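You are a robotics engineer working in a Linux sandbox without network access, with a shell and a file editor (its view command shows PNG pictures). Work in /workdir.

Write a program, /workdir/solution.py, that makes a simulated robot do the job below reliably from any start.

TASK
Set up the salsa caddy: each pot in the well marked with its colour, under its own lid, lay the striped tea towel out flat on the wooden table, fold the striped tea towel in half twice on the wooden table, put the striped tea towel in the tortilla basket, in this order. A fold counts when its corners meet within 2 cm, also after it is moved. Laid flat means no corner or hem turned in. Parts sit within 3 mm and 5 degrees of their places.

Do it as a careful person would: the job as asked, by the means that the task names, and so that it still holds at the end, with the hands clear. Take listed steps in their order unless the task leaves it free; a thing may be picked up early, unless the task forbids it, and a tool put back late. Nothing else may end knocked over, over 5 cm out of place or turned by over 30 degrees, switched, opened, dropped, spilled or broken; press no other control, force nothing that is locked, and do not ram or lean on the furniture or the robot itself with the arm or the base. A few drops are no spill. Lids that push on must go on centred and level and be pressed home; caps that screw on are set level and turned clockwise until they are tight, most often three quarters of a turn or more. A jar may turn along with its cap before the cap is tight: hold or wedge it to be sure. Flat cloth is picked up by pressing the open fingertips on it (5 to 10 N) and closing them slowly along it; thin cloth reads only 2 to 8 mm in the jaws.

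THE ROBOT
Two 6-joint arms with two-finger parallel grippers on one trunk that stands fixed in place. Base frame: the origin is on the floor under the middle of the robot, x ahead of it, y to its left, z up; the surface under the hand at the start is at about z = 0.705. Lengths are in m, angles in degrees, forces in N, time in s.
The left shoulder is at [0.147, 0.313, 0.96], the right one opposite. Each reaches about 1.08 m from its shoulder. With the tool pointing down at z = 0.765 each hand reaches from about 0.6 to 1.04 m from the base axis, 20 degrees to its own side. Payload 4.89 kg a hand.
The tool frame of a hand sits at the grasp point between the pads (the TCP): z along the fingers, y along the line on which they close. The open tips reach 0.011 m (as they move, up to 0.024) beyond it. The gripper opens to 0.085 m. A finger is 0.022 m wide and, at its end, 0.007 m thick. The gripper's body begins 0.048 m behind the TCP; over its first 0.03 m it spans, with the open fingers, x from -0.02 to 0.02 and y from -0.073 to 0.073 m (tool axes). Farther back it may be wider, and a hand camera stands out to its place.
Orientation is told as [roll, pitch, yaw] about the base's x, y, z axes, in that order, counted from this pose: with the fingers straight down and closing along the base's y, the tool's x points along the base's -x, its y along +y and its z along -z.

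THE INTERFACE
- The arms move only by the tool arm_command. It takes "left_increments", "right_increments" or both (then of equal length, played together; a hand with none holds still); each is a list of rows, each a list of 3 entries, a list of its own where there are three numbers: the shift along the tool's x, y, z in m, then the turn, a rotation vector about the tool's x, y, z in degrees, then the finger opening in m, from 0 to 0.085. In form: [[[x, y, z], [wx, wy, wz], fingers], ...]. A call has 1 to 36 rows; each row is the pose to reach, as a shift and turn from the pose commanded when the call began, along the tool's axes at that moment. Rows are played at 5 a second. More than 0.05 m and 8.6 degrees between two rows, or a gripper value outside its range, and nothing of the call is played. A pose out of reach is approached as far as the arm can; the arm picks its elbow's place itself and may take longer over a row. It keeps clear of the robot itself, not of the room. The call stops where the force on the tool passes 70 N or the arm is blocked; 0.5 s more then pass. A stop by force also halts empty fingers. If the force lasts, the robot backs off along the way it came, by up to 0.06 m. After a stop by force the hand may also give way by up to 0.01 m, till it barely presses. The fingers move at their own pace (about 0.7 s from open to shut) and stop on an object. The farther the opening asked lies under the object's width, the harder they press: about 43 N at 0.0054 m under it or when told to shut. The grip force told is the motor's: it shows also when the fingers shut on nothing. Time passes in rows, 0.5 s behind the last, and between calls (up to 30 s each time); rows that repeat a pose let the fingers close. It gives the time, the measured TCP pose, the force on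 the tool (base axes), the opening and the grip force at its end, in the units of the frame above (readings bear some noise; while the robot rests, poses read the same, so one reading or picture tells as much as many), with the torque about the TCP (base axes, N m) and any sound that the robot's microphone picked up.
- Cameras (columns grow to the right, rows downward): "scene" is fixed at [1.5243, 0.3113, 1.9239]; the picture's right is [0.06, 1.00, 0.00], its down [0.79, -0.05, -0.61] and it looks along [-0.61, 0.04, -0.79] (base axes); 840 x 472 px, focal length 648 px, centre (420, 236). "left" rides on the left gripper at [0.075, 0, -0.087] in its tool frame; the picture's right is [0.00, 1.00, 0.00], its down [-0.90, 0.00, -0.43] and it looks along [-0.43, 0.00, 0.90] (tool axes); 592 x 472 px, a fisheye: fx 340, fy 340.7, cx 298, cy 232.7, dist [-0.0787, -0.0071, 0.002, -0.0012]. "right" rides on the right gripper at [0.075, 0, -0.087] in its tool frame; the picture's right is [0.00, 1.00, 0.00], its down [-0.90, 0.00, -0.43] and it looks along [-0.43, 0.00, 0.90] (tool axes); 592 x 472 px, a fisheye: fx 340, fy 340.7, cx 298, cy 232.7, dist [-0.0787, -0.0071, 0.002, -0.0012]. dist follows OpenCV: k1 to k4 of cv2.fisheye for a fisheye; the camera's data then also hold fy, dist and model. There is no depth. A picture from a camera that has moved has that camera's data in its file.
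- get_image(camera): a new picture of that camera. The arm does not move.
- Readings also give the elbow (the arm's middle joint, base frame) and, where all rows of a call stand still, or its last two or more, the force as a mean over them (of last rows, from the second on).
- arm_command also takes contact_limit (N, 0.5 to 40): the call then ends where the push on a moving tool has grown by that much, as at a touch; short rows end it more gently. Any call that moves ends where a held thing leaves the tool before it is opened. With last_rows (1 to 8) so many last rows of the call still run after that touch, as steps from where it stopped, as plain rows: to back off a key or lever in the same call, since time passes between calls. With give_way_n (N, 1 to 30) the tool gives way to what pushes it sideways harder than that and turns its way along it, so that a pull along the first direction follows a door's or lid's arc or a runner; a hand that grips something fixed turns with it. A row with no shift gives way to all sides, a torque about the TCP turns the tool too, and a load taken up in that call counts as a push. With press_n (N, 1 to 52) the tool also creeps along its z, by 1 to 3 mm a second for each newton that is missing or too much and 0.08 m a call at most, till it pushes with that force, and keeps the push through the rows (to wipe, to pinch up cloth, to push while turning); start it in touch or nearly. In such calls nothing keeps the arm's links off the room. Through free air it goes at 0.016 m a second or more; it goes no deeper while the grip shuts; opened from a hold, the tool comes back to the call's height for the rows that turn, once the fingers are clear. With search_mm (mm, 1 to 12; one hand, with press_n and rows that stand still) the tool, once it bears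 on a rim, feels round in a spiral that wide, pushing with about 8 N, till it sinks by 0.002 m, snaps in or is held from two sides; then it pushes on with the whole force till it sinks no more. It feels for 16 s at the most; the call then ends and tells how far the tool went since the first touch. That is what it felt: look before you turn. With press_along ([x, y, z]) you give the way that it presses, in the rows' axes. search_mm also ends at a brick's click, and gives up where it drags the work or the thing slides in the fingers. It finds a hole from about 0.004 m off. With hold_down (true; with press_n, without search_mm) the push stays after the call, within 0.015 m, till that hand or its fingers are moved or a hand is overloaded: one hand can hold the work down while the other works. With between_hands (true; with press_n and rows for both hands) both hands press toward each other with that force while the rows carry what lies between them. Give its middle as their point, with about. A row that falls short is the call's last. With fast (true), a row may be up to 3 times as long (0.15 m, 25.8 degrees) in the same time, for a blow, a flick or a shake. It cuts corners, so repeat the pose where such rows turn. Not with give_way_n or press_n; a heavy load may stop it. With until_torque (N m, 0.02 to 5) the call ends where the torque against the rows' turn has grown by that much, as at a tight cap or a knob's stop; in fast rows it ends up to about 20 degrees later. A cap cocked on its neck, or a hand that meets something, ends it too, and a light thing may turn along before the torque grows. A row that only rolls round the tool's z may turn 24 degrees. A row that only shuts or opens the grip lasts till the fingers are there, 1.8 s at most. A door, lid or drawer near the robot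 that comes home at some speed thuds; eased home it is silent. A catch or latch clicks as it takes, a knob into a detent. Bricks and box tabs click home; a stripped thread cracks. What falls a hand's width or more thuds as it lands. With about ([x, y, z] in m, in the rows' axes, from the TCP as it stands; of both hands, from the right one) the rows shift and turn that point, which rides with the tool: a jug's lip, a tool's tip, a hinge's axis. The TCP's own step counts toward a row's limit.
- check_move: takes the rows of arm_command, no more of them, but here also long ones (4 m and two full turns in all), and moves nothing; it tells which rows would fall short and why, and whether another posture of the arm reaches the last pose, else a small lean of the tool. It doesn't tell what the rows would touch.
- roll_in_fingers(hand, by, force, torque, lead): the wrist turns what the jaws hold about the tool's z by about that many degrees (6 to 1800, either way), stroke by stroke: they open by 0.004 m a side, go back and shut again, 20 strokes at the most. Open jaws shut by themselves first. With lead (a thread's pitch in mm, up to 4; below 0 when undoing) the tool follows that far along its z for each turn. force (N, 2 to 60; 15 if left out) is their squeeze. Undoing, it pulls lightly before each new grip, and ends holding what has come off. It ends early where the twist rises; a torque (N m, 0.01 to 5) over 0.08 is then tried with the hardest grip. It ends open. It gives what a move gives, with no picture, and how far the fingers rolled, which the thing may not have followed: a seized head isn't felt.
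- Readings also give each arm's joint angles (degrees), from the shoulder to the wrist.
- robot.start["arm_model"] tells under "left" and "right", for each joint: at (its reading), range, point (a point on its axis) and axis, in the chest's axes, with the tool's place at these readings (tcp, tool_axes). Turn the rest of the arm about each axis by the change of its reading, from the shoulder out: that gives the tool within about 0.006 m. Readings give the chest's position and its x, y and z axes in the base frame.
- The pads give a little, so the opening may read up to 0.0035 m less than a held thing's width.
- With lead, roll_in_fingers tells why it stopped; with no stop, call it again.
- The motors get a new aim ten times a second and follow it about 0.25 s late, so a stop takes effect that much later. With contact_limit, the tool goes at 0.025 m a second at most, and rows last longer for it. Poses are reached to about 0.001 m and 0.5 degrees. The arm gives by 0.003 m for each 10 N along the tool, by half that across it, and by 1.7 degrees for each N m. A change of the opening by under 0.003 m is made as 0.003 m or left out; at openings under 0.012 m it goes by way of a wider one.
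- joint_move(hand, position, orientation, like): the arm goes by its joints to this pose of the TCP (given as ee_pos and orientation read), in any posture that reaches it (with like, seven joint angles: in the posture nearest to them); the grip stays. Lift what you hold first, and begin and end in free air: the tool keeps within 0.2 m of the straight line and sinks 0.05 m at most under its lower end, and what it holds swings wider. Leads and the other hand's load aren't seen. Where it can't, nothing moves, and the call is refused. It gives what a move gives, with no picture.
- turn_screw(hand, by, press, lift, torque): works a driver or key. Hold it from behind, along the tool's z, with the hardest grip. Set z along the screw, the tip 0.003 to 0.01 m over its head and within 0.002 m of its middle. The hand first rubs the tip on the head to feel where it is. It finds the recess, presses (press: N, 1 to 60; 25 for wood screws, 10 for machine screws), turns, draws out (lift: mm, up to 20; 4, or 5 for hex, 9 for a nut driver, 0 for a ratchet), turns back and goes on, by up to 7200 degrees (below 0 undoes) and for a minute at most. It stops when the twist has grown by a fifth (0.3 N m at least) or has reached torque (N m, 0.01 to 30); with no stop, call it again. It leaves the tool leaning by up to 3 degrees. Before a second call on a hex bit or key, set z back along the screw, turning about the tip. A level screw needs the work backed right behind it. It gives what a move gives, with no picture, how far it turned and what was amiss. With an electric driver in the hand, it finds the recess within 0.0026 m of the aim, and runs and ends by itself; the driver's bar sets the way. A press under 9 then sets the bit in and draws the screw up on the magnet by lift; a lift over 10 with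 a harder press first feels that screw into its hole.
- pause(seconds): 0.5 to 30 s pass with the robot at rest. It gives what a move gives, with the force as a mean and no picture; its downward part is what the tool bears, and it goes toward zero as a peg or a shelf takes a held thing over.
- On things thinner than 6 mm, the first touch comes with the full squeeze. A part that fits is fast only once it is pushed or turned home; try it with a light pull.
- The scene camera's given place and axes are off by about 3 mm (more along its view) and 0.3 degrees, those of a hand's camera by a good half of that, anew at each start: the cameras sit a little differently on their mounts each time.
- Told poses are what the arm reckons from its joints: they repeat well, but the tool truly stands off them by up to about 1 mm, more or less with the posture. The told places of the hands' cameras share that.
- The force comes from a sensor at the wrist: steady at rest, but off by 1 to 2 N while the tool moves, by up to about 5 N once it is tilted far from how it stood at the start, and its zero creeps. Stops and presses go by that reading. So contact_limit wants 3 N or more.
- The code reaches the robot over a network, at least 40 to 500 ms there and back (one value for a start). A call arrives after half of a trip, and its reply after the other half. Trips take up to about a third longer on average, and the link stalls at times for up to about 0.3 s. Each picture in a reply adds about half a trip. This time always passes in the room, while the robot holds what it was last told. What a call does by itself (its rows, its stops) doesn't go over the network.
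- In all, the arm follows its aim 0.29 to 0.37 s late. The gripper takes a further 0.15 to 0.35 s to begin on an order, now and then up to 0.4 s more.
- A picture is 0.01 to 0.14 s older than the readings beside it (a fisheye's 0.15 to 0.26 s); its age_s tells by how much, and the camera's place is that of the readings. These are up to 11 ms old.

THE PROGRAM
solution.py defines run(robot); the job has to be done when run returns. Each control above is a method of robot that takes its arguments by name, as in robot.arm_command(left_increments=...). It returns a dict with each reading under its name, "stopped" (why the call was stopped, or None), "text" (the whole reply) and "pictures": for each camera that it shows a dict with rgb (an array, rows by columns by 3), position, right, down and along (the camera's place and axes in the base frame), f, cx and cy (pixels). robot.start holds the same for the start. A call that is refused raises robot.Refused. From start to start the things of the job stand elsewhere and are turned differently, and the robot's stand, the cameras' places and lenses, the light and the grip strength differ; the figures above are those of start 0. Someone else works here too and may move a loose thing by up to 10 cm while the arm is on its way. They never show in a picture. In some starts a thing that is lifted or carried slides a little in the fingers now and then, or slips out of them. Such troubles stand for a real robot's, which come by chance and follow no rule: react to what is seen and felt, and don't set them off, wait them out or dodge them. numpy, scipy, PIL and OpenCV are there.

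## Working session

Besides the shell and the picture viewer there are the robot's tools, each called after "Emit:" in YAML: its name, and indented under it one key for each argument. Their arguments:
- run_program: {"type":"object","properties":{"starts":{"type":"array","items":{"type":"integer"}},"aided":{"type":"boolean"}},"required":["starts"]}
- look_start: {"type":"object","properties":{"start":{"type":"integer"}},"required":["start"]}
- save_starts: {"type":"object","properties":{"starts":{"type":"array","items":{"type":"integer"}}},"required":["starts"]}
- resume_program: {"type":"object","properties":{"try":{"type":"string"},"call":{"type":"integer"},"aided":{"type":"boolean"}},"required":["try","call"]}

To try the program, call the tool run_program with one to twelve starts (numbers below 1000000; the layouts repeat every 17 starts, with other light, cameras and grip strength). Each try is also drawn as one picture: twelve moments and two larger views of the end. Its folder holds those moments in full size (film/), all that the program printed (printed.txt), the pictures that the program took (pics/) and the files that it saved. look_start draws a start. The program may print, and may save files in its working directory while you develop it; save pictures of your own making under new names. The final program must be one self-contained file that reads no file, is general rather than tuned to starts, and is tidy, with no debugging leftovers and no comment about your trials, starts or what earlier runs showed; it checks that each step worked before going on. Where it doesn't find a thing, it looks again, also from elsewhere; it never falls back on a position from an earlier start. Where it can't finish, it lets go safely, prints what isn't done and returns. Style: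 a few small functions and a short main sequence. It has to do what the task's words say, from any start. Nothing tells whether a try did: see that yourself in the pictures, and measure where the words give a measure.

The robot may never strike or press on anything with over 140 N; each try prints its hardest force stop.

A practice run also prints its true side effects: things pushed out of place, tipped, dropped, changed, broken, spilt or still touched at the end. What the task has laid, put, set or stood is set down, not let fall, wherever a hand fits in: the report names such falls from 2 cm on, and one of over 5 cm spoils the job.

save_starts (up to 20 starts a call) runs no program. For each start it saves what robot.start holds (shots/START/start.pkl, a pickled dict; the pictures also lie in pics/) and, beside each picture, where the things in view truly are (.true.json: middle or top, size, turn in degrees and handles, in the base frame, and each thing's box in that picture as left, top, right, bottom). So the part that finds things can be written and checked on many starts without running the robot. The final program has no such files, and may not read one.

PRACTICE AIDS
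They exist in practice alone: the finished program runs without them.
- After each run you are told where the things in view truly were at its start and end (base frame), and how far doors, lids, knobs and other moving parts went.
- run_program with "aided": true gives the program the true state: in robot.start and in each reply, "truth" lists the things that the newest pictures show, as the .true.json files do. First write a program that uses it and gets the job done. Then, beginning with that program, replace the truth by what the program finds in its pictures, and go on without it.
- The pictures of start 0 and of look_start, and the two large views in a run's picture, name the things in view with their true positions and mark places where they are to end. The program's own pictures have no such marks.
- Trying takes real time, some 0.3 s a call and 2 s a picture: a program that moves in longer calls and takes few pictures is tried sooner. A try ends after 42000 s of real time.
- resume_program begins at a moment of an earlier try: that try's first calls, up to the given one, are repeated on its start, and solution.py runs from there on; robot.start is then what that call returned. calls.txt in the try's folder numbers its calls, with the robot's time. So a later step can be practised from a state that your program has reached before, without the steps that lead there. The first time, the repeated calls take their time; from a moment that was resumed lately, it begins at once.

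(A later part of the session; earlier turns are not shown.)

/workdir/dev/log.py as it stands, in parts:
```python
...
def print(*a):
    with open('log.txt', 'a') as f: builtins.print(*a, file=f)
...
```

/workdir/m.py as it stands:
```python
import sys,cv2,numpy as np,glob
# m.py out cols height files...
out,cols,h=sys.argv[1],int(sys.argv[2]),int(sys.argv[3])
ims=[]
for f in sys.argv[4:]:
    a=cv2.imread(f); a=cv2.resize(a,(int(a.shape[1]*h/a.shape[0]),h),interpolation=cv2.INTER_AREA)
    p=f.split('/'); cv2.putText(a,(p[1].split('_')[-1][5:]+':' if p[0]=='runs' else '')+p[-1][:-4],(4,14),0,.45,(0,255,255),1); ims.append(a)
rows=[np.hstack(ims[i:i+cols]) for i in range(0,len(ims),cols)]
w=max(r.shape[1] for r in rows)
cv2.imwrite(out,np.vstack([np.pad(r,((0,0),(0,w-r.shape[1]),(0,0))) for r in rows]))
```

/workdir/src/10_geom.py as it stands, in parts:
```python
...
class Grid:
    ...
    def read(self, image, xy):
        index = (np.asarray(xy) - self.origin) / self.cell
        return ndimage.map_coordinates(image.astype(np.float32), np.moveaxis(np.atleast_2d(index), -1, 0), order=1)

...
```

Emit:
run_program:
  starts: [0,1,2,5,8,10,11,13,14,7]
  aided: true

```text
start 0: the program ran to its end; ended at 155 s after 72 calls; force stops 0; side effects: none; picture: runs/007_start0/film.png
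truly, at the start (base frame, m): salsa pot middle [0.709, 0.655, 0.738], turned 2.0 degrees; salsa lid middle [0.626, 0.592, 0.728], turned -94.0 degrees; salsa pot middle [0.727, 0.568, 0.738], turned 96.0 degrees; salsa lid middle [0.638, 0.796, 0.728], turned -56.0 degrees; salsa pot middle [0.729, 0.808, 0.735], turned -21.0 degrees; salsa lid middle [0.632, 0.678, 0.728], turned -94.0 degrees; striped tea towel middle [0.561, 0.314, 0.73], its own corners [[0.536, 0.28, 0.706], [0.52, 0.426, 0.706], [0.589, 0.386, 0.706], [0.626, 0.153, 0.706]], 23% lying open; wooden table top [0.736, 0.014, 0.705], turned 0.0 degrees; tortilla basket top [0.87, 0.339, 0.709], turned -99.0 degrees; teal gym shorts middle [0.52, -0.133, 0.74], its own corners (two of the hem, then the upper outer ends) [[0.569, -0.144, 0.706], [0.564, -0.027, 0.706], [0.453, -0.014, 0.71], [0.43, -0.162, 0.707]], the middle of its top edge [0.499, -0.056, 0.706], 18% lying open; coffee mill crank middle [0.74, -0.187, 0.903], turned to 0.0 degrees (shut 0.0, open 360.0); coffee mill middle [0.74, -0.12, 0.788], turned -90.0 degrees; coffee mill drawer middle [0.718, -0.12, 0.737], slid to 0.0 (shut 0.0, open 0.075); salsa caddy middle [0.517, 0.67, 0.717], turned -90.0 degrees; coffee pad middle [0.85, -0.025, 0.723], turned 0.0 degrees; coffee pad middle [0.85, -0.025, 0.711], turned 0.0 degrees
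truly, at the end (base frame, m): salsa pot middle [0.523, 0.739, 0.741], turned 5.0 degrees; salsa lid middle [0.523, 0.739, 0.773], turned -94.0 degrees; salsa pot middle [0.518, 0.669, 0.741], turned 91.0 degrees; salsa lid middle [0.521, 0.67, 0.777], turned -58.0 degrees; salsa pot middle [0.527, 0.6, 0.753], turned -110.0 degrees; salsa lid middle [0.526, 0.6, 0.786], turned -94.0 degrees; striped tea towel middle [0.561, 0.314, 0.73], its own corners [[0.536, 0.28, 0.706], [0.52, 0.426, 0.706], [0.589, 0.386, 0.706], [0.626, 0.153, 0.706]], 23% lying open; wooden table top [0.736, 0.014, 0.705], turned 0.0 degrees; tortilla basket top [0.87, 0.339, 0.709], turned -99.0 degrees; salsa caddy middle [0.51, 0.67, 0.717], turned -95.0 degrees; salsa pot board middle [0.68, 0.674, 0.709], turned -94.0 degrees; coffee mill crank middle [0.74, -0.187, 0.903], turned to 0.0 degrees (shut 0.0, open 360.0); teal gym shorts middle [0.52, -0.133, 0.74], its own corners (two of the hem, then the upper outer ends) [[0.569, -0.144, 0.706], [0.564, -0.027, 0.706], [0.453, -0.014, 0.71], [0.43, -0.162, 0.707]], the middle of its top edge [0.499, -0.056, 0.706], 18% lying open; mug middle [0.694, -0.281, 0.751], turned 150.0 degrees
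truly, parts that move: coffee mill crank turns from 0 (shut) to 360 (open) degrees: 0 at the start, 0 to 0 on the way, 0 at the end; coffee mill drawer slides from 0 (shut) to 75 (open) mm: 0 at the start, 0 to 0 on the way, 0 at the end

start 1: the program ran to its end; ended at 157 s after 72 calls; force stops 0; side effects: none; picture: runs/007_start1/film.png
truly, at the start (base frame, m): salsa pot middle [0.835, 0.53, 0.738], turned -90.0 degrees; salsa lid middle [0.746, 0.4, 0.727], turned 36.0 degrees; salsa pot middle [0.835, 0.444, 0.738], turned -90.0 degrees; salsa lid middle [0.752, 0.609, 0.728], turned -80.0 degrees; salsa pot middle [0.835, 0.616, 0.738], turned -90.0 degrees; salsa lid middle [0.739, 0.53, 0.728], turned -90.0 degrees; striped tea towel middle [0.657, 0.198, 0.732], its own corners [[0.635, 0.168, 0.706], [0.633, 0.309, 0.706], [0.696, 0.272, 0.726], [0.679, 0.057, 0.706]], 18% lying open; wooden table top [0.836, -0.136, 0.705], turned 0.0 degrees; tortilla basket top [0.961, 0.187, 0.709], turned -96.0 degrees; salsa caddy middle [0.617, 0.52, 0.717], turned -90.0 degrees; salsa pot board middle [0.787, 0.53, 0.709], turned -90.0 degrees; teal gym shorts middle [0.62, -0.283, 0.74], its own corners (two of the hem, then the upper outer ends) [[0.669, -0.294, 0.706], [0.664, -0.177, 0.706], [0.553, -0.164, 0.71], [0.53, -0.312, 0.707]], the middle of its top edge [0.599, -0.206, 0.706], 18% lying open; coffee mill crank middle [0.84, -0.337, 0.903], turned to 0.0 degrees (shut 0.0, open 360.0); coffee mill drawer middle [0.818, -0.27, 0.737], slid to 0.0 (shut 0.0, open 0.075); coffee mill middle [0.84, -0.27, 0.788], turned -90.0 degrees
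truly, at the end (base frame, m): salsa pot middle [0.627, 0.589, 0.741], turned -87.0 degrees; salsa lid middle [0.625, 0.59, 0.776], turned 123.0 degrees; salsa pot middle [0.624, 0.519, 0.741], turned -92.0 degrees; salsa lid middle [0.624, 0.52, 0.773], turned -80.0 degrees; salsa pot middle [0.62, 0.45, 0.741], turned -90.0 degrees; salsa lid middle [0.772, 0.444, 0.728], turned -90.0 degrees; striped tea towel middle [0.657, 0.198, 0.732], its own corners [[0.635, 0.168, 0.706], [0.633, 0.309, 0.706], [0.696, 0.272, 0.726], [0.679, 0.057, 0.706]], 18% lying open; wooden table top [0.836, -0.136, 0.705], turned 0.0 degrees; tortilla basket top [0.961, 0.187, 0.709], turned -96.0 degrees; salsa caddy middle [0.616, 0.519, 0.717], turned -93.0 degrees; salsa pot board middle [0.787, 0.53, 0.709], turned -90.0 degrees; teal gym shorts middle [0.62, -0.283, 0.74], its own corners (two of the hem, then the upper outer ends) [[0.669, -0.294, 0.706], [0.664, -0.177, 0.706], [0.553, -0.164, 0.71], [0.53, -0.312, 0.707]], the middle of its top edge [0.599, -0.206, 0.706], 18% lying open; coffee mill crank middle [0.84, -0.337, 0.903], turned to 0.0 degrees (shut 0.0, open 360.0)
truly, parts that move: coffee mill crank turns from 0 (shut) to 360 (open) degrees: 0 at the start, 0 to 0 on the way, 0 at the end; coffee mill drawer slides from 0 (shut) to 75 (open) mm: 0 at the start, 0 to 0 on the way, 0 at the end

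start 2: the program ran to its end; ended at 142 s after 72 calls; force stops 0; side effects: none; picture: runs/007_start2/film.png
truly, at the start (base frame, m): salsa pot middle [0.735, 0.63, 0.738], turned -90.0 degrees; salsa lid middle [0.639, 0.544, 0.728], turned -90.0 degrees; salsa pot middle [0.716, 0.495, 0.735], turned -168.0 degrees; salsa lid middle [0.637, 0.769, 0.725], turned -113.0 degrees; salsa pot middle [0.755, 0.721, 0.738], turned -54.0 degrees; salsa lid middle [0.624, 0.647, 0.728], turned -161.0 degrees; striped tea towel middle [0.65, 0.265, 0.735], its own corners [[0.64, 0.231, 0.706], [0.638, 0.375, 0.711], [0.686, 0.345, 0.716], [0.655, 0.111, 0.706]], 19% lying open; wooden table top [0.736, -0.036, 0.705], turned 0.0 degrees; tortilla basket top [0.828, 0.291, 0.709], turned -85.0 degrees; salsa caddy middle [0.517, 0.62, 0.717], turned -90.0 degrees; salsa pot board middle [0.687, 0.63, 0.709], turned -90.0 degrees; coffee mill crank middle [0.74, -0.237, 0.903], turned to 0.0 degrees (shut 0.0, open 360.0); teal gym shorts middle [0.52, -0.183, 0.74], its own corners (two of the hem, then the upper outer ends) [[0.569, -0.194, 0.706], [0.564, -0.077, 0.706], [0.453, -0.064, 0.71], [0.43, -0.212, 0.707]], the middle of its top edge [0.499, -0.106, 0.706], 18% lying open; coffee mill middle [0.74, -0.17, 0.788], turned -90.0 degrees; coffee mill drawer middle [0.718, -0.17, 0.737], slid to 0.0 (shut 0.0, open 0.075); coffee pad middle [0.85, -0.075, 0.723], turned 0.0 degrees
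truly, at the end (base frame, m): salsa pot middle [0.526, 0.686, 0.741], turned -94.0 degrees; salsa lid middle [0.525, 0.688, 0.776], turned -91.0 degrees; salsa pot middle [0.524, 0.616, 0.741], turned 101.0 degrees; salsa lid middle [0.524, 0.615, 0.773], turned 161.0 degrees; salsa pot middle [0.521, 0.546, 0.741], turned -54.0 degrees; salsa lid middle [0.685, 0.676, 0.728], turned -162.0 degrees; striped tea towel middle [0.65, 0.265, 0.735], its own corners [[0.64, 0.231, 0.706], [0.638, 0.375, 0.711], [0.686, 0.345, 0.716], [0.655, 0.111, 0.706]], 19% lying open; wooden table top [0.736, -0.036, 0.705], turned 0.0 degrees; tortilla basket top [0.828, 0.291, 0.709], turned -85.0 degrees; salsa caddy middle [0.516, 0.616, 0.717], turned -92.0 degrees; salsa pot board middle [0.687, 0.63, 0.709], turned -90.0 degrees; coffee mill crank middle [0.74, -0.237, 0.903], turned to 0.0 degrees (shut 0.0, open 360.0); teal gym shorts middle [0.52, -0.183, 0.74], its own corners (two of the hem, then the upper outer ends) [[0.569, -0.194, 0.706], [0.564, -0.077, 0.706], [0.453, -0.064, 0.71], [0.43, -0.212, 0.707]], the middle of its top edge [0.499, -0.106, 0.706], 18% lying open; mug middle [0.694, -0.331, 0.751], turned 150.0 degrees
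truly, parts that move: coffee mill crank turns from 0 (shut) to 360 (open) degrees: 0 at the start, 0 to 0 on the way, 0 at the end; coffee mill drawer slides from 0 (shut) to 75 (open) mm: 0 at the start, 0 to 0 on the way, 0 at the end

start 5: the program ran to its end; ended at 149 s after 72 calls; force stops 0; side effects: sc lid red on the floor; picture: runs/007_start5/film.png
truly, at the start (base frame, m): salsa pot middle [0.668, 0.537, 0.738], turned 88.0 degrees; salsa lid middle [0.574, 0.394, 0.726], turned -50.0 degrees; salsa pot middle [0.686, 0.415, 0.738], turned -78.0 degrees; salsa lid middle [0.568, 0.658, 0.726], turned 167.0 degrees; salsa pot middle [0.668, 0.665, 0.736], turned 127.0 degrees; salsa lid middle [0.57, 0.539, 0.728], turned -133.0 degrees; striped tea towel middle [0.519, 0.18, 0.73], its own corners [[0.504, 0.141, 0.706], [0.494, 0.3, 0.706], [0.535, 0.242, 0.706], [0.531, 0.019, 0.706]], 22% lying open; wooden table top [0.686, -0.136, 0.705], turned 0.0 degrees; tortilla basket top [0.79, 0.19, 0.709], turned -87.0 degrees; salsa pot board middle [0.635, 0.531, 0.709], turned -87.0 degrees; salsa caddy middle [0.467, 0.52, 0.717], turned -90.0 degrees; coffee mill crank middle [0.69, -0.337, 0.903], turned to 0.0 degrees (shut 0.0, open 360.0); coffee mill middle [0.69, -0.27, 0.788], turned -90.0 degrees; coffee mill drawer middle [0.668, -0.27, 0.737], slid to 0.0 (shut 0.0, open 0.075); teal gym shorts middle [0.47, -0.283, 0.74], its own corners (two of the hem, then the upper outer ends) [[0.519, -0.294, 0.706], [0.514, -0.177, 0.706], [0.403, -0.164, 0.71], [0.38, -0.312, 0.707]], the middle of its top edge [0.449, -0.206, 0.706], 18% lying open; coffee pad middle [0.8, -0.175, 0.723], turned 0.0 degrees
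truly, at the end (base frame, m): salsa pot middle [0.476, 0.589, 0.741], turned 88.0 degrees; salsa lid middle [0.476, 0.588, 0.776], turned 35.0 degrees; salsa pot middle [0.47, 0.519, 0.741], turned -84.0 degrees; salsa lid middle [0.472, 0.519, 0.776], turned -103.0 degrees; salsa pot middle [0.467, 0.448, 0.751], turned -145.0 degrees; salsa lid middle [0.276, 0.371, 0.014], turned 131.0 degrees; striped tea towel middle [0.519, 0.18, 0.73], its own corners [[0.504, 0.141, 0.706], [0.494, 0.3, 0.706], [0.535, 0.242, 0.706], [0.531, 0.019, 0.706]], 22% lying open; wooden table top [0.686, -0.136, 0.705], turned 0.0 degrees; tortilla basket top [0.79, 0.19, 0.709], turned -87.0 degrees; salsa caddy middle [0.462, 0.52, 0.717], turned -96.0 degrees; salsa pot board middle [0.635, 0.531, 0.709], turned -87.0 degrees; coffee mill crank middle [0.69, -0.337, 0.903], turned to 0.0 degrees (shut 0.0, open 360.0); teal gym shorts middle [0.47, -0.283, 0.74], its own corners (two of the hem, then the upper outer ends) [[0.519, -0.294, 0.706], [0.514, -0.177, 0.706], [0.403, -0.164, 0.71], [0.38, -0.312, 0.707]], the middle of its top edge [0.449, -0.206, 0.706], 18% lying open; coffee mill middle [0.69, -0.27, 0.788], turned -90.0 degrees; coffee mill drawer middle [0.668, -0.27, 0.737], slid to 0.0 (shut 0.0, open 0.075)
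truly, parts that move: coffee mill crank turns from 0 (shut) to 360 (open) degrees: 0 at the start, 0 to 0 on the way, 0 at the end; coffee mill drawer slides from 0 (shut) to 75 (open) mm: 0 at the start, 0 to 0 on the way, 0 at the end

start 8: the program ran to its end; ended at 119 s after 71 calls; force stops 0; side effects: none; picture: runs/007_start8/film.png
truly, at the start (base frame, m): salsa pot middle [0.685, 0.623, 0.738], turned 18.0 degrees; salsa lid middle [0.602, 0.464, 0.728], turned 112.0 degrees; salsa pot middle [0.713, 0.458, 0.738], turned -118.0 degrees; salsa lid middle [0.589, 0.666, 0.728], turned -90.0 degrees; salsa pot middle [0.696, 0.7, 0.738], turned 4.0 degrees; salsa lid middle [0.589, 0.58, 0.728], turned -90.0 degrees; striped tea towel middle [0.604, 0.187, 0.729], its own corners [[0.586, 0.158, 0.706], [0.581, 0.313, 0.706], [0.641, 0.274, 0.706], [0.611, 0.032, 0.706]], 20% lying open; wooden table top [0.686, -0.087, 0.705], turned 0.0 degrees; tortilla basket top [0.802, 0.242, 0.709], turned -81.0 degrees; salsa caddy middle [0.467, 0.57, 0.717], turned -90.0 degrees; coffee mill crank middle [0.69, -0.287, 0.903], turned to 0.0 degrees (shut 0.0, open 360.0); salsa pot board middle [0.637, 0.58, 0.709], turned -90.0 degrees; coffee mill middle [0.69, -0.22, 0.788], turned -90.0 degrees; teal gym shorts middle [0.47, -0.233, 0.74], its own corners (two of the hem, then the upper outer ends) [[0.519, -0.244, 0.706], [0.514, -0.127, 0.706], [0.403, -0.114, 0.71], [0.38, -0.262, 0.707]], the middle of its top edge [0.449, -0.156, 0.706], 18% lying open; coffee mill drawer middle [0.668, -0.22, 0.737], slid to 0.0 (shut 0.0, open 0.075); coffee pad middle [0.8, -0.125, 0.723], turned 0.0 degrees
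truly, at the end (base frame, m): salsa pot middle [0.475, 0.64, 0.741], turned 17.0 degrees; salsa lid middle [0.475, 0.639, 0.773], turned 113.0 degrees; salsa pot middle [0.473, 0.57, 0.741], turned -120.0 degrees; salsa lid middle [0.472, 0.569, 0.773], turned -90.0 degrees; salsa pot middle [0.474, 0.5, 0.741], turned 4.0 degrees; salsa lid middle [0.475, 0.5, 0.773], turned -90.0 degrees; striped tea towel middle [0.604, 0.187, 0.729], its own corners [[0.586, 0.158, 0.706], [0.581, 0.313, 0.706], [0.641, 0.274, 0.706], [0.611, 0.032, 0.706]], 20% lying open; wooden table top [0.686, -0.087, 0.705], turned 0.0 degrees; tortilla basket top [0.802, 0.242, 0.709], turned -81.0 degrees; salsa caddy middle [0.466, 0.57, 0.717], turned -90.0 degrees; salsa pot board middle [0.637, 0.58, 0.709], turned -90.0 degrees; coffee mill crank middle [0.69, -0.287, 0.903], turned to 0.0 degrees (shut 0.0, open 360.0); teal gym shorts middle [0.47, -0.233, 0.74], its own corners (two of the hem, then the upper outer ends) [[0.519, -0.244, 0.706], [0.514, -0.127, 0.706], [0.403, -0.114, 0.71], [0.38, -0.262, 0.707]], the middle of its top edge [0.449, -0.156, 0.706], 18% lying open; coffee mill middle [0.69, -0.22, 0.788], turned -90.0 degrees; coffee mill drawer middle [0.668, -0.22, 0.737], slid to 0.0 (shut 0.0, open 0.075); mug middle [0.644, -0.381, 0.751], turned 150.0 degrees
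truly, parts that move: coffee mill crank turns from 0 (shut) to 360 (open) degrees: 0 at the start, 0 to 0 on the way, 0 at the end; coffee mill drawer slides from 0 (shut) to 75 (open) mm: 0 at the start, 0 to 0 on the way, 0 at the end

start 10: the program ran to its end; ended at 114 s after 71 calls; force stops 0; side effects: none; picture: runs/007_start10/film.png
truly, at the start (base frame, m): salsa pot middle [0.84, 0.526, 0.738], turned -90.0 degrees; salsa lid middle [0.757, 0.396, 0.727], turned 8.0 degrees; salsa pot middle [0.877, 0.407, 0.738], turned -101.0 degrees; salsa lid middle [0.749, 0.641, 0.728], turned -177.0 degrees; salsa pot middle [0.84, 0.612, 0.738], turned -90.0 degrees; salsa lid middle [0.742, 0.552, 0.728], turned 23.0 degrees; striped tea towel middle [0.686, 0.158, 0.734], its own corners [[0.671, 0.12, 0.706], [0.642, 0.256, 0.706], [0.699, 0.236, 0.706], [0.69, 0.01, 0.706]], 21% lying open; wooden table top [0.836, -0.136, 0.705], turned 0.0 degrees; tortilla basket top [0.941, 0.186, 0.709], turned -94.0 degrees; salsa caddy middle [0.617, 0.52, 0.717], turned -90.0 degrees; teal gym shorts middle [0.62, -0.283, 0.74], its own corners (two of the hem, then the upper outer ends) [[0.669, -0.294, 0.706], [0.664, -0.177, 0.706], [0.553, -0.164, 0.71], [0.53, -0.312, 0.707]], the middle of its top edge [0.599, -0.206, 0.706], 18% lying open; coffee mill crank middle [0.84, -0.337, 0.903], turned to 0.0 degrees (shut 0.0, open 360.0); coffee mill middle [0.84, -0.27, 0.788], turned -90.0 degrees; coffee mill drawer middle [0.818, -0.27, 0.737], slid to 0.0 (shut 0.0, open 0.075); coffee pad middle [0.95, -0.175, 0.723], turned 0.0 degrees; salsa pot board middle [0.792, 0.526, 0.709], turned -90.0 degrees
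truly, at the end (base frame, m): salsa pot middle [0.625, 0.59, 0.741], turned -90.0 degrees; salsa lid middle [0.757, 0.39, 0.725], turned 11.0 degrees; salsa pot middle [0.626, 0.52, 0.741], turned -99.0 degrees; salsa lid middle [0.626, 0.52, 0.773], turned -173.0 degrees; salsa pot middle [0.626, 0.45, 0.741], turned -90.0 degrees; salsa lid middle [0.733, 0.546, 0.729], turned 25.0 degrees; striped tea towel middle [0.686, 0.158, 0.734], its own corners [[0.671, 0.12, 0.706], [0.642, 0.256, 0.706], [0.699, 0.236, 0.706], [0.69, 0.01, 0.706]], 21% lying open; wooden table top [0.836, -0.136, 0.705], turned 0.0 degrees; tortilla basket top [0.941, 0.186, 0.709], turned -94.0 degrees; salsa caddy middle [0.617, 0.52, 0.717], turned -90.0 degrees; salsa pot board middle [0.792, 0.526, 0.709], turned -90.0 degrees; teal gym shorts middle [0.62, -0.283, 0.74], its own corners (two of the hem, then the upper outer ends) [[0.669, -0.294, 0.706], [0.664, -0.177, 0.706], [0.553, -0.164, 0.71], [0.53, -0.312, 0.707]], the middle of its top edge [0.599, -0.206, 0.706], 18% lying open; coffee mill crank middle [0.84, -0.337, 0.903], turned to 0.0 degrees (shut 0.0, open 360.0)
truly, parts that move: coffee mill crank turns from 0 (shut) to 360 (open) degrees: 0 at the start, 0 to 0 on the way, 0 at the end; coffee mill drawer slides from 0 (shut) to 75 (open) mm: 0 at the start, 0 to 0 on the way, 0 at the end

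start 11: the program ran to its end; ended at 113 s after 71 calls; force stops 0; side effects: none; picture: runs/007_start11/film.png
truly, at the start (base frame, m): salsa pot middle [0.735, 0.58, 0.738], turned -90.0 degrees; salsa lid middle [0.624, 0.459, 0.728], turned -40.0 degrees; salsa pot middle [0.766, 0.445, 0.735], turned 34.0 degrees; salsa lid middle [0.621, 0.712, 0.726], turned -20.0 degrees; salsa pot middle [0.726, 0.699, 0.738], turned -149.0 degrees; salsa lid middle [0.639, 0.58, 0.728], turned -90.0 degrees; striped tea towel middle [0.569, 0.256, 0.729], its own corners [[0.554, 0.218, 0.706], [0.563, 0.37, 0.706], [0.601, 0.304, 0.706], [0.604, 0.1, 0.706]], 22% lying open; wooden table top [0.736, -0.087, 0.705], turned 0.0 degrees; tortilla basket top [0.876, 0.24, 0.709], turned -90.0 degrees; coffee mill crank middle [0.74, -0.287, 0.903], turned to 0.0 degrees (shut 0.0, open 360.0); salsa caddy middle [0.517, 0.57, 0.717], turned -90.0 degrees; teal gym shorts middle [0.52, -0.233, 0.74], its own corners (two of the hem, then the upper outer ends) [[0.569, -0.244, 0.706], [0.564, -0.127, 0.706], [0.453, -0.114, 0.71], [0.43, -0.262, 0.707]], the middle of its top edge [0.499, -0.156, 0.706], 18% lying open; coffee mill middle [0.74, -0.22, 0.788], turned -90.0 degrees; coffee mill drawer middle [0.718, -0.22, 0.737], slid to 0.0 (shut 0.0, open 0.075); coffee pad middle [0.85, -0.125, 0.723], turned 0.0 degrees
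truly, at the end (base frame, m): salsa pot middle [0.525, 0.641, 0.741], turned -90.0 degrees; salsa lid middle [0.524, 0.64, 0.773], turned -36.0 degrees; salsa pot middle [0.525, 0.571, 0.741], turned 123.0 degrees; salsa lid middle [0.526, 0.572, 0.776], turned 68.0 degrees; salsa pot middle [0.525, 0.5, 0.741], turned -149.0 degrees; salsa lid middle [0.524, 0.5, 0.773], turned -90.0 degrees; striped tea towel middle [0.569, 0.256, 0.729], its own corners [[0.554, 0.218, 0.706], [0.563, 0.37, 0.706], [0.601, 0.304, 0.706], [0.604, 0.1, 0.706]], 22% lying open; wooden table top [0.736, -0.087, 0.705], turned 0.0 degrees; tortilla basket top [0.876, 0.24, 0.709], turned -90.0 degrees; salsa caddy middle [0.517, 0.57, 0.717], turned -90.0 degrees; salsa pot board middle [0.687, 0.58, 0.709], turned -90.0 degrees; coffee mill crank middle [0.74, -0.287, 0.903], turned to 0.0 degrees (shut 0.0, open 360.0); teal gym shorts middle [0.52, -0.233, 0.74], its own corners (two of the hem, then the upper outer ends) [[0.569, -0.244, 0.706], [0.564, -0.127, 0.706], [0.453, -0.114, 0.71], [0.43, -0.262, 0.707]], the middle of its top edge [0.499, -0.156, 0.706], 18% lying open
truly, parts that move: coffee mill crank turns from 0 (shut) to 360 (open) degrees: 0 at the start, 0 to 0 on the way, 0 at the end; coffee mill drawer slides from 0 (shut) to 75 (open) mm: 0 at the start, 0 to 0 on the way, 0 at the end

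start 13: the program ran to its end; ended at 181 s after 72 calls; force stops 0; side effects: none; picture: runs/007_start13/film.png
truly, at the start (base frame, m): salsa pot middle [0.835, 0.58, 0.738], turned -90.0 degrees; salsa lid middle [0.714, 0.475, 0.728], turned 2.0 degrees; salsa pot middle [0.825, 0.442, 0.735], turned -44.0 degrees; salsa lid middle [0.739, 0.666, 0.728], turned -90.0 degrees; salsa pot middle [0.819, 0.721, 0.734], turned -65.0 degrees; salsa lid middle [0.739, 0.58, 0.728], turned -90.0 degrees; striped tea towel middle [0.678, 0.178, 0.731], its own corners [[0.668, 0.144, 0.706], [0.683, 0.3, 0.706], [0.707, 0.261, 0.723], [0.707, 0.021, 0.706]], 21% lying open; wooden table top [0.836, -0.087, 0.705], turned 0.0 degrees; tortilla basket top [0.938, 0.233, 0.709], turned -98.0 degrees; teal gym shorts middle [0.62, -0.233, 0.74], its own corners (two of the hem, then the upper outer ends) [[0.669, -0.244, 0.706], [0.664, -0.127, 0.706], [0.553, -0.114, 0.71], [0.53, -0.262, 0.707]], the middle of its top edge [0.599, -0.156, 0.706], 18% lying open; coffee mill crank middle [0.84, -0.287, 0.903], turned to 0.0 degrees (shut 0.0, open 360.0); salsa caddy middle [0.617, 0.57, 0.717], turned -90.0 degrees; coffee mill drawer middle [0.818, -0.22, 0.737], slid to 0.0 (shut 0.0, open 0.075); coffee mill middle [0.84, -0.22, 0.788], turned -90.0 degrees; salsa pot board middle [0.787, 0.58, 0.709], turned -90.0 degrees; coffee pad middle [0.95, -0.125, 0.723], turned 0.0 degrees
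truly, at the end (base frame, m): salsa pot middle [0.623, 0.642, 0.741], turned -87.0 degrees; salsa lid middle [0.624, 0.642, 0.773], turned 2.0 degrees; salsa pot middle [0.622, 0.572, 0.741], turned 45.0 degrees; salsa lid middle [0.622, 0.571, 0.773], turned -90.0 degrees; salsa pot middle [0.621, 0.502, 0.741], turned 21.0 degrees; salsa lid middle [0.622, 0.501, 0.776], turned -90.0 degrees; striped tea towel middle [0.678, 0.178, 0.731], its own corners [[0.668, 0.144, 0.706], [0.683, 0.3, 0.706], [0.707, 0.261, 0.723], [0.707, 0.021, 0.706]], 21% lying open; wooden table top [0.836, -0.087, 0.705], turned 0.0 degrees; tortilla basket top [0.938, 0.233, 0.709], turned -98.0 degrees; salsa caddy middle [0.614, 0.573, 0.717], turned -91.0 degrees; salsa pot board middle [0.787, 0.58, 0.709], turned -90.0 degrees; teal gym shorts middle [0.62, -0.233, 0.74], its own corners (two of the hem, then the upper outer ends) [[0.669, -0.244, 0.706], [0.664, -0.127, 0.706], [0.553, -0.114, 0.71], [0.53, -0.262, 0.707]], the middle of its top edge [0.599, -0.156, 0.706], 18% lying open; coffee mill crank middle [0.84, -0.287, 0.903], turned to 0.0 degrees (shut 0.0, open 360.0)
truly, parts that move: coffee mill crank turns from 0 (shut) to 360 (open) degrees: 0 at the start, 0 to 0 on the way, 0 at the end; coffee mill drawer slides from 0 (shut) to 75 (open) mm: 0 at the start, 0 to 0 on the way, 0 at the end

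start 14: the program ran to its end; ended at 116 s after 71 calls; force stops 0; side effects: none; picture: runs/007_start14/film.png
truly, at the start (base frame, m): salsa pot middle [0.785, 0.63, 0.738], turned -90.0 degrees; salsa lid middle [0.689, 0.544, 0.728], turned -90.0 degrees; salsa pot middle [0.764, 0.553, 0.738], turned 26.0 degrees; salsa lid middle [0.718, 0.761, 0.726], turned -48.0 degrees; salsa pot middle [0.803, 0.765, 0.735], turned -173.0 degrees; salsa lid middle [0.689, 0.63, 0.728], turned -90.0 degrees; striped tea towel middle [0.624, 0.237, 0.73], its own corners [[0.64, 0.226, 0.706], [0.582, 0.36, 0.706], [0.641, 0.321, 0.706], [0.636, 0.078, 0.706]], 22% lying open; wooden table top [0.786, -0.036, 0.705], turned 0.0 degrees; tortilla basket top [0.924, 0.313, 0.709], turned -102.0 degrees; teal gym shorts middle [0.57, -0.183, 0.74], its own corners (two of the hem, then the upper outer ends) [[0.619, -0.194, 0.706], [0.614, -0.077, 0.706], [0.503, -0.064, 0.71], [0.48, -0.212, 0.707]], the middle of its top edge [0.549, -0.106, 0.706], 18% lying open; coffee mill crank middle [0.79, -0.237, 0.903], turned to 0.0 degrees (shut 0.0, open 360.0); coffee mill drawer middle [0.768, -0.17, 0.737], slid to 0.0 (shut 0.0, open 0.075); coffee mill middle [0.79, -0.17, 0.788], turned -90.0 degrees; salsa caddy middle [0.567, 0.62, 0.717], turned -90.0 degrees; coffee pad middle [0.9, -0.075, 0.723], turned 0.0 degrees
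truly, at the end (base frame, m): salsa pot middle [0.574, 0.69, 0.741], turned -90.0 degrees; salsa lid middle [0.575, 0.69, 0.773], turned -89.0 degrees; salsa pot middle [0.746, 0.591, 0.738], turned 43.0 degrees; salsa lid middle [0.574, 0.619, 0.732], turned -146.0 degrees; salsa pot middle [0.574, 0.549, 0.741], turned 97.0 degrees; salsa lid middle [0.573, 0.55, 0.773], turned -90.0 degrees; striped tea towel middle [0.624, 0.237, 0.73], its own corners [[0.64, 0.226, 0.706], [0.582, 0.36, 0.706], [0.641, 0.321, 0.706], [0.636, 0.078, 0.706]], 22% lying open; wooden table top [0.786, -0.036, 0.705], turned 0.0 degrees; tortilla basket top [0.924, 0.313, 0.709], turned -102.0 degrees; salsa caddy middle [0.566, 0.619, 0.717], turned -90.0 degrees; salsa pot board middle [0.737, 0.63, 0.709], turned -90.0 degrees; teal gym shorts middle [0.57, -0.183, 0.74], its own corners (two of the hem, then the upper outer ends) [[0.619, -0.194, 0.706], [0.614, -0.077, 0.706], [0.503, -0.064, 0.71], [0.48, -0.212, 0.707]], the middle of its top edge [0.549, -0.106, 0.706], 18% lying open; coffee mill crank middle [0.79, -0.237, 0.903], turned to 0.0 degrees (shut 0.0, open 360.0)
truly, parts that move: coffee mill crank turns from 0 (shut) to 360 (open) degrees: 0 at the start, 0 to 0 on the way, 0 at the end; coffee mill drawer slides from 0 (shut) to 75 (open) mm: 0 at the start, 0 to 0 on the way, 0 at the end

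start 7: the program ran to its end; ended at 115 s after 71 calls; force stops 0; side effects: none; picture: runs/007_start7/film.png
truly, at the start (base frame, m): salsa pot middle [0.735, 0.63, 0.738], turned -90.0 degrees; salsa lid middle [0.677, 0.514, 0.728], turned 101.0 degrees; salsa pot middle [0.757, 0.524, 0.738], turned -99.0 degrees; salsa lid middle [0.65, 0.721, 0.728], turned -100.0 degrees; salsa pot middle [0.734, 0.727, 0.738], turned 57.0 degrees; salsa lid middle [0.619, 0.637, 0.728], turned -12.0 degrees; striped tea towel middle [0.596, 0.256, 0.73], its own corners [[0.599, 0.232, 0.706], [0.556, 0.372, 0.706], [0.637, 0.335, 0.706], [0.606, 0.098, 0.706]], 21% lying open; wooden table top [0.736, -0.036, 0.705], turned 0.0 degrees; tortilla basket top [0.828, 0.291, 0.709], turned -82.0 degrees; salsa caddy middle [0.517, 0.62, 0.717], turned -90.0 degrees; teal gym shorts middle [0.52, -0.183, 0.74], its own corners (two of the hem, then the upper outer ends) [[0.569, -0.194, 0.706], [0.564, -0.077, 0.706], [0.453, -0.064, 0.71], [0.43, -0.212, 0.707]], the middle of its top edge [0.499, -0.106, 0.706], 18% lying open; coffee mill crank middle [0.74, -0.237, 0.903], turned to 0.0 degrees (shut 0.0, open 360.0); coffee mill middle [0.74, -0.17, 0.788], turned -90.0 degrees; coffee mill drawer middle [0.718, -0.17, 0.737], slid to 0.0 (shut 0.0, open 0.075); coffee pad middle [0.85, -0.075, 0.723], turned 0.0 degrees; coffee pad middle [0.85, -0.075, 0.711], turned 0.0 degrees
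truly, at the end (base frame, m): salsa pot middle [0.523, 0.691, 0.741], turned -90.0 degrees; salsa lid middle [0.677, 0.514, 0.729], turned 101.0 degrees; salsa pot middle [0.524, 0.621, 0.741], turned -99.0 degrees; salsa lid middle [0.523, 0.621, 0.773], turned -100.0 degrees; salsa pot middle [0.524, 0.551, 0.741], turned 57.0 degrees; salsa lid middle [0.523, 0.551, 0.773], turned -12.0 degrees; striped tea towel middle [0.596, 0.256, 0.73], its own corners [[0.599, 0.232, 0.706], [0.556, 0.372, 0.706], [0.637, 0.335, 0.706], [0.606, 0.098, 0.706]], 21% lying open; wooden table top [0.736, -0.036, 0.705], turned 0.0 degrees; tortilla basket top [0.828, 0.291, 0.709], turned -82.0 degrees; salsa caddy middle [0.516, 0.621, 0.717], turned -90.0 degrees; salsa pot board middle [0.687, 0.63, 0.709], turned -90.0 degrees; coffee mill crank middle [0.74, -0.237, 0.903], turned to 0.0 degrees (shut 0.0, open 360.0); teal gym shorts middle [0.52, -0.183, 0.74], its own corners (two of the hem, then the upper outer ends) [[0.569, -0.194, 0.706], [0.564, -0.077, 0.706], [0.453, -0.064, 0.71], [0.43, -0.212, 0.707]], the middle of its top edge [0.499, -0.106, 0.706], 18% lying open; mug middle [0.694, -0.331, 0.751], turned 150.0 degrees
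truly, parts that move: coffee mill crank turns from 0 (shut) to 360 (open) degrees: 0 at the start, 0 to 0 on the way, 0 at the end; coffee mill drawer slides from 0 (shut) to 75 (open) mm: 0 at the start, 0 to 0 on the way, 0 at the end
```

```bash
cd /workdir; python3 - <<'E'
import re,json,glob,numpy as np
for s in (0,1,2,5,8,10,11,13,14,7):
    print('==',s); prev=None
    L=open(f'runs/007_start{s}/log.txt').read().split('\n')
    out=''
    for i,l in enumerate(L):
        if l.startswith(('POT','LID')):
            c=eval(l[6:]); out+=f"\n {l[:5]} t{c['tilt']}"; c0=np.array(c['centre'])
        if l.startswith('   now'):
            d=np.array(eval(re.sub(r'\s+',',',l[7:].strip().replace('[ ','[').replace(' ]',']'))))-c0
            if np.linalg.norm(d)>.002: out+=f' MOVED{d.round(3)}'
        m=re.match(r'#(\d+) t=\S+ l (\S+) o=\S+ F=(\S+) w=(\S+) g=(\S+) (.*)',l)
        if m and ('contact' in l or 'search' in l or 'stopped' in l):
            out+=f" | #{m[1]} z={eval(m[2])[2]} F={m[3]} w={m[4]} g={m[5]} {'SEARCH' if 'search' in l else ''}{'LEFT' if 'left the' in l else ''}"
    print(out[1:])
E
tail -3 runs/007_start13/log.txt; grep -A3 search runs/007_start1/log.txt | cut -c1-600
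```

```text
== 0
 POT 0 t0 | #16 z=0.7613 F=[-0.1,-0.2,0.9] w=0.0536 g=41.6 
 POT 1 t0 | #26 z=0.767 F=[0.1,-0.7,0.4] w=0.054 g=40.4  | #27 z=0.7669 F=[5.5,-0.3,6.7] w=0.054 g=41.5 SEARCH
 POT 2 t15 | #37 z=0.7777 F=[-0.7,0.2,1.6] w=0.054 g=38.3  | #38 z=0.7768 F=[-1.7,2.1,7.3] w=0.0536 g=38.6 SEARCH
 LID 0 t0 | #48 z=0.7975 F=[0.7,0.3,1.3] w=0.0158 g=32.2 
 LID 1 t0 | #58 z=0.8105 F=[0.9,0.3,1.9] w=0.0158 g=32.6 
 LID 2 t0 | #68 z=0.8104 F=[0.4,-0.1,0.9] w=0.0155 g=28.4 
== 1
 POT 0 t0 | #16 z=0.7607 F=[0.5,0.1,0.8] w=0.0539 g=21.7 
 POT 1 t0 | #26 z=0.768 F=[-0.3,-2.0,-0.5] w=0.0539 g=21.2  | #27 z=0.7524 F=[6.0,-0.7,7.0] w=0.0539 g=21.7 SEARCH
 POT 2 t0 | #37 z=0.7729 F=[0.4,-0.7,0.7] w=0.0539 g=20.4  | #38 z=0.7562 F=[0.5,-0.9,1.6] w=0.0539 g=19.9 SEARCH
 LID 0 t22 | #48 z=0.8038 F=[0.2,-0.7,-0.4] w=0.0159 g=17.3 
 LID 1 t0 | #58 z=0.8206 F=[0.3,0.1,0.9] w=0.0081 g=0.0 
 LID 2 t0 | #68 z=0.7997 F=[0.1,-0.9,1.1] w=0.0157 g=18.6 
== 2
 POT 0 t16 | #16 z=0.7597 F=[0.7,-0.1,0.6] w=0.054 g=19.1 
 POT 1 t0 | #26 z=0.7724 F=[0.3,0.4,-1.5] w=0.054 g=20.7  | #27 z=0.758 F=[0.1,-2.7,7.8] w=0.0536 g=19.4 SEARCH
 POT 2 t0 | #37 z=0.7709 F=[0.8,0.7,0.0] w=0.054 g=19.7  | #38 z=0.7631 F=[-0.2,-1.4,0.1] w=0.054 g=19.8 SEARCH
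 LID 0 t0 | #48 z=0.8044 F=[0.3,0.9,-1.6] w=0.016 g=23.7 
 LID 1 t0 | #58 z=0.8202 F=[0.4,0.6,-0.3] w=0.0084 g=0.0 
 LID 2 t15 | #68 z=0.8064 F=[0.1,-0.5,0.1] w=0.0163 g=26.6 
== 5
 POT 0 t0 | #16 z=0.7613 F=[1.0,0.3,0.6] w=0.054 g=29.3 
 POT 1 t0 | #26 z=0.7707 F=[1.1,0.5,-1.1] w=0.054 g=29.7  | #27 z=0.7584 F=[7.5,3.2,7.9] w=0.054 g=29.6 SEARCH
 POT 2 t19 | #37 z=0.7697 F=[1.6,0.5,0.0] w=0.0536 g=27.0  | #38 z=0.7689 F=[-1.7,3.1,9.0] w=0.0536 g=26.7 SEARCH
 LID 0 t19 | #48 z=0.8039 F=[1.7,1.0,-0.4] w=0.016 g=23.1 
 LID 1 t0 | #58 z=0.8117 F=[0.5,-0.4,0.3] w=0.016 g=22.7 
 LID 2 t21 | #68 z=0.8018 F=[1.3,0.5,0.5] w=0.0156 g=20.0 
== 8
 POT 0 t0 | #16 z=0.7609 F=[1.1,-0.3,0.7] w=0.0541 g=24.4 
 POT 1 t0 | #26 z=0.7604 F=[0.2,-0.5,1.4] w=0.0536 g=24.2 
 POT 2 t0 | #36 z=0.7732 F=[0.3,-0.2,0.5] w=0.0536 g=24.7  | #37 z=0.7612 F=[0.9,-0.5,1.1] w=0.0536 g=24.5 SEARCH
 LID 0 t0 | #47 z=0.7987 F=[-0.3,-0.4,1.6] w=0.016 g=29.8 
 LID 1 t0 | #57 z=0.7985 F=[-0.1,-0.5,0.9] w=0.016 g=30.2 
 LID 2 t0 | #67 z=0.7988 F=[0.2,0.0,0.7] w=0.016 g=30.1 
== 10
 POT 0 t0 | #16 z=0.7661 F=[0.6,-0.1,1.4] w=0.0541 g=16.1 
 POT 1 t0 | #26 z=0.7613 F=[1.2,-0.3,1.2] w=0.0541 g=16.3 
 POT 2 t0 | #36 z=0.7696 F=[-1.1,0.4,0.1] w=0.0541 g=16.3  | #37 z=0.7572 F=[0.1,0.5,2.0] w=0.0541 g=16.0 SEARCH
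 LID 0 t22 | #44 z=0.84 F=[0.0,-0.4,0.8] w=0.008 g=0.0 LEFT | #47 z=0.8666 F=[0.6,-0.4,0.1] w=0.008 g=0.2 
 LID 1 t0 | #54 z=0.8397 F=[0.9,0.3,0.4] w=0.0083 g=0.0 LEFT | #57 z=0.8657 F=[0.4,0.3,0.3] w=0.0083 g=0.1 
 LID 2 t0 | #67 z=0.7991 F=[0.4,0.5,2.3] w=0.016 g=16.8 
== 11
 POT 0 t17 | #16 z=0.7673 F=[-0.5,0.9,-0.6] w=0.0536 g=19.5 
 POT 1 t0 | #26 z=0.7615 F=[-0.8,1.0,-0.8] w=0.0541 g=17.9 
 POT 2 t0 | #36 z=0.7722 F=[-0.6,0.7,-1.4] w=0.0536 g=18.0  | #37 z=0.765 F=[0.0,0.2,0.2] w=0.0536 g=17.7 SEARCH
 LID 0 t0 | #47 z=0.8003 F=[-0.5,0.4,0.1] w=0.0156 g=15.5 
 LID 1 t0 | #57 z=0.7984 F=[-0.3,0.5,0.1] w=0.0161 g=16.8 
 LID 2 t19 | #67 z=0.8039 F=[-1.0,0.1,0.0] w=0.0164 g=14.6 
== 13
 POT 0 t14 | #16 z=0.7611 F=[0.1,-0.2,0.3] w=0.0537 g=25.8 
 POT 1 t0 | #26 z=0.7708 F=[0.1,-0.4,-0.2] w=0.054 g=25.7  | #27 z=0.7569 F=[-0.7,5.1,6.0] w=0.054 g=25.7 SEARCH
 POT 2 t13 | #37 z=0.7713 F=[-0.1,-0.2,1.6] w=0.054 g=25.1  | #38 z=0.7585 F=[-0.3,-0.1,1.5] w=0.054 g=24.9 SEARCH
 LID 0 t0 | #48 z=0.7989 F=[-1.2,0.3,0.8] w=0.0159 g=31.9 
 LID 1 t0 | #58 z=0.8051 F=[-0.7,0.0,0.6] w=0.0159 g=30.0 
 LID 2 t0 | #68 z=0.7991 F=[0.3,1.0,0.8] w=0.0159 g=30.3 
== 14
 POT 0 t0 | #13 z=0.8269 F=[0.4,0.0,0.6] w=0.044 g=0.1 LEFT | #16 z=0.8129 F=[0.3,0.1,0.2] w=0.048 g=0.0 
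 POT 1 t0 | #26 z=0.7616 F=[0.0,0.6,2.0] w=0.054 g=29.3 
 POT 2 t17 | #36 z=0.7773 F=[0.4,0.5,-0.3] w=0.0535 g=26.9  | #37 z=0.7665 F=[0.1,0.4,0.7] w=0.0535 g=27.3 SEARCH
 LID 0 t0 MOVED[-0.004 -0.002  0.   ] | #47 z=0.7991 F=[0.4,-0.2,1.2] w=0.016 g=22.4 
 LID 1 t0 | #57 z=0.7991 F=[0.4,0.3,1.1] w=0.016 g=21.7 
 LID 2 t20 | #67 z=0.7816 F=[0.5,0.2,-0.4] w=0.016 g=19.5 
== 7
 POT 0 t0 | #16 z=0.7607 F=[0.2,-0.2,1.3] w=0.0541 g=19.1 
 POT 1 t0 | #26 z=0.7618 F=[0.9,-0.6,2.1] w=0.0541 g=19.3 
 POT 2 t0 | #36 z=0.772 F=[0.4,0.5,-0.2] w=0.0536 g=19.5  | #37 z=0.7648 F=[0.6,0.2,1.1] w=0.0536 g=19.5 SEARCH
 LID 0 t0 | #44 z=0.8399 F=[0.9,0.1,0.8] w=0.0085 g=0.1 LEFT | #47 z=0.8669 F=[0.0,0.7,0.5] w=0.0085 g=0.1 
 LID 1 t0 | #57 z=0.7987 F=[0.2,0.7,1.0] w=0.0156 g=28.8 
 LID 2 t0 | #67 z=0.7983 F=[0.1,0.1,1.4] w=0.0156 g=28.6 
      salsa lid [0.622, 0.501, 0.776] 14 [0.753, 0.8]
#71 t=180/526 l [0.686,0.5722,0.9501] o=[0.0,0.2,-0.1] F=[-0.3,0.1,-0.3] w=0.0848 g=0.0  
#72 PIC left
#27 t=63/192 l [0.6269,0.5871,0.7524] o=[-0.1,-0.6,92.1] F=[6.0,-0.7,7.0] w=0.0539 g=21.7 {'press_n': 12,'search_mm': 4} 
04, -0.14, 0.0]
right_opening: 0.0853
right_grasp_force: 0.0
--
#38 t=97/307 l [0.6198,0.4503,0.7562] o=[0.3,0.0,88.6] F=[0.5,-0.9,1.6] w=0.0539 g=19.9 {'press_n': 12,'search_mm': 4} stopped in row 2 (left hand): it sank and bears again,or is held from two sides; the commanded pose is now the measured one

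right_elbow: [-0.0271, -0.4211, 1.3759]
left joints allow a turn about the tool's z of: [240.0, -100.0]
```

```bash
cd /workdir && ls runs/007_start11/pics/*.png | tr '\n' ' '; python3 m.py viz/a.png 4 380 $(ls runs/007_start11/pics/*left.png | sed -n '2,9p;15,22p')
```

```text
runs/007_start11/pics/000_left.png runs/007_start11/pics/000_right.png runs/007_start11/pics/000_scene.png runs/007_start11/pics/002_left.png runs/007_start11/pics/005_left.png runs/007_start11/pics/007_left.png runs/007_start11/pics/009_left.png runs/007_start11/pics/012_left.png runs/007_start11/pics/017_left.png runs/007_start11/pics/022_left.png runs/007_start11/pics/024_left.png runs/007_start11/pics/029_left.png runs/007_start11/pics/034_left.png runs/007_start11/pics/037_left.png runs/007_start11/pics/042_left.png runs/007_start11/pics/048_left.png runs/007_start11/pics/050_left.png runs/007_start11/pics/055_left.png runs/007_start11/pics/060_left.png runs/007_start11/pics/063_left.png runs/007_start11/pics/068_left.png runs/007_start11/pics/073_left.png runs/007_start11/pics/075_left.png runs/007_start11/pics/081_left.png runs/007_start11/pics/086_left.png runs/007_start11/pics/088_left.png 
```

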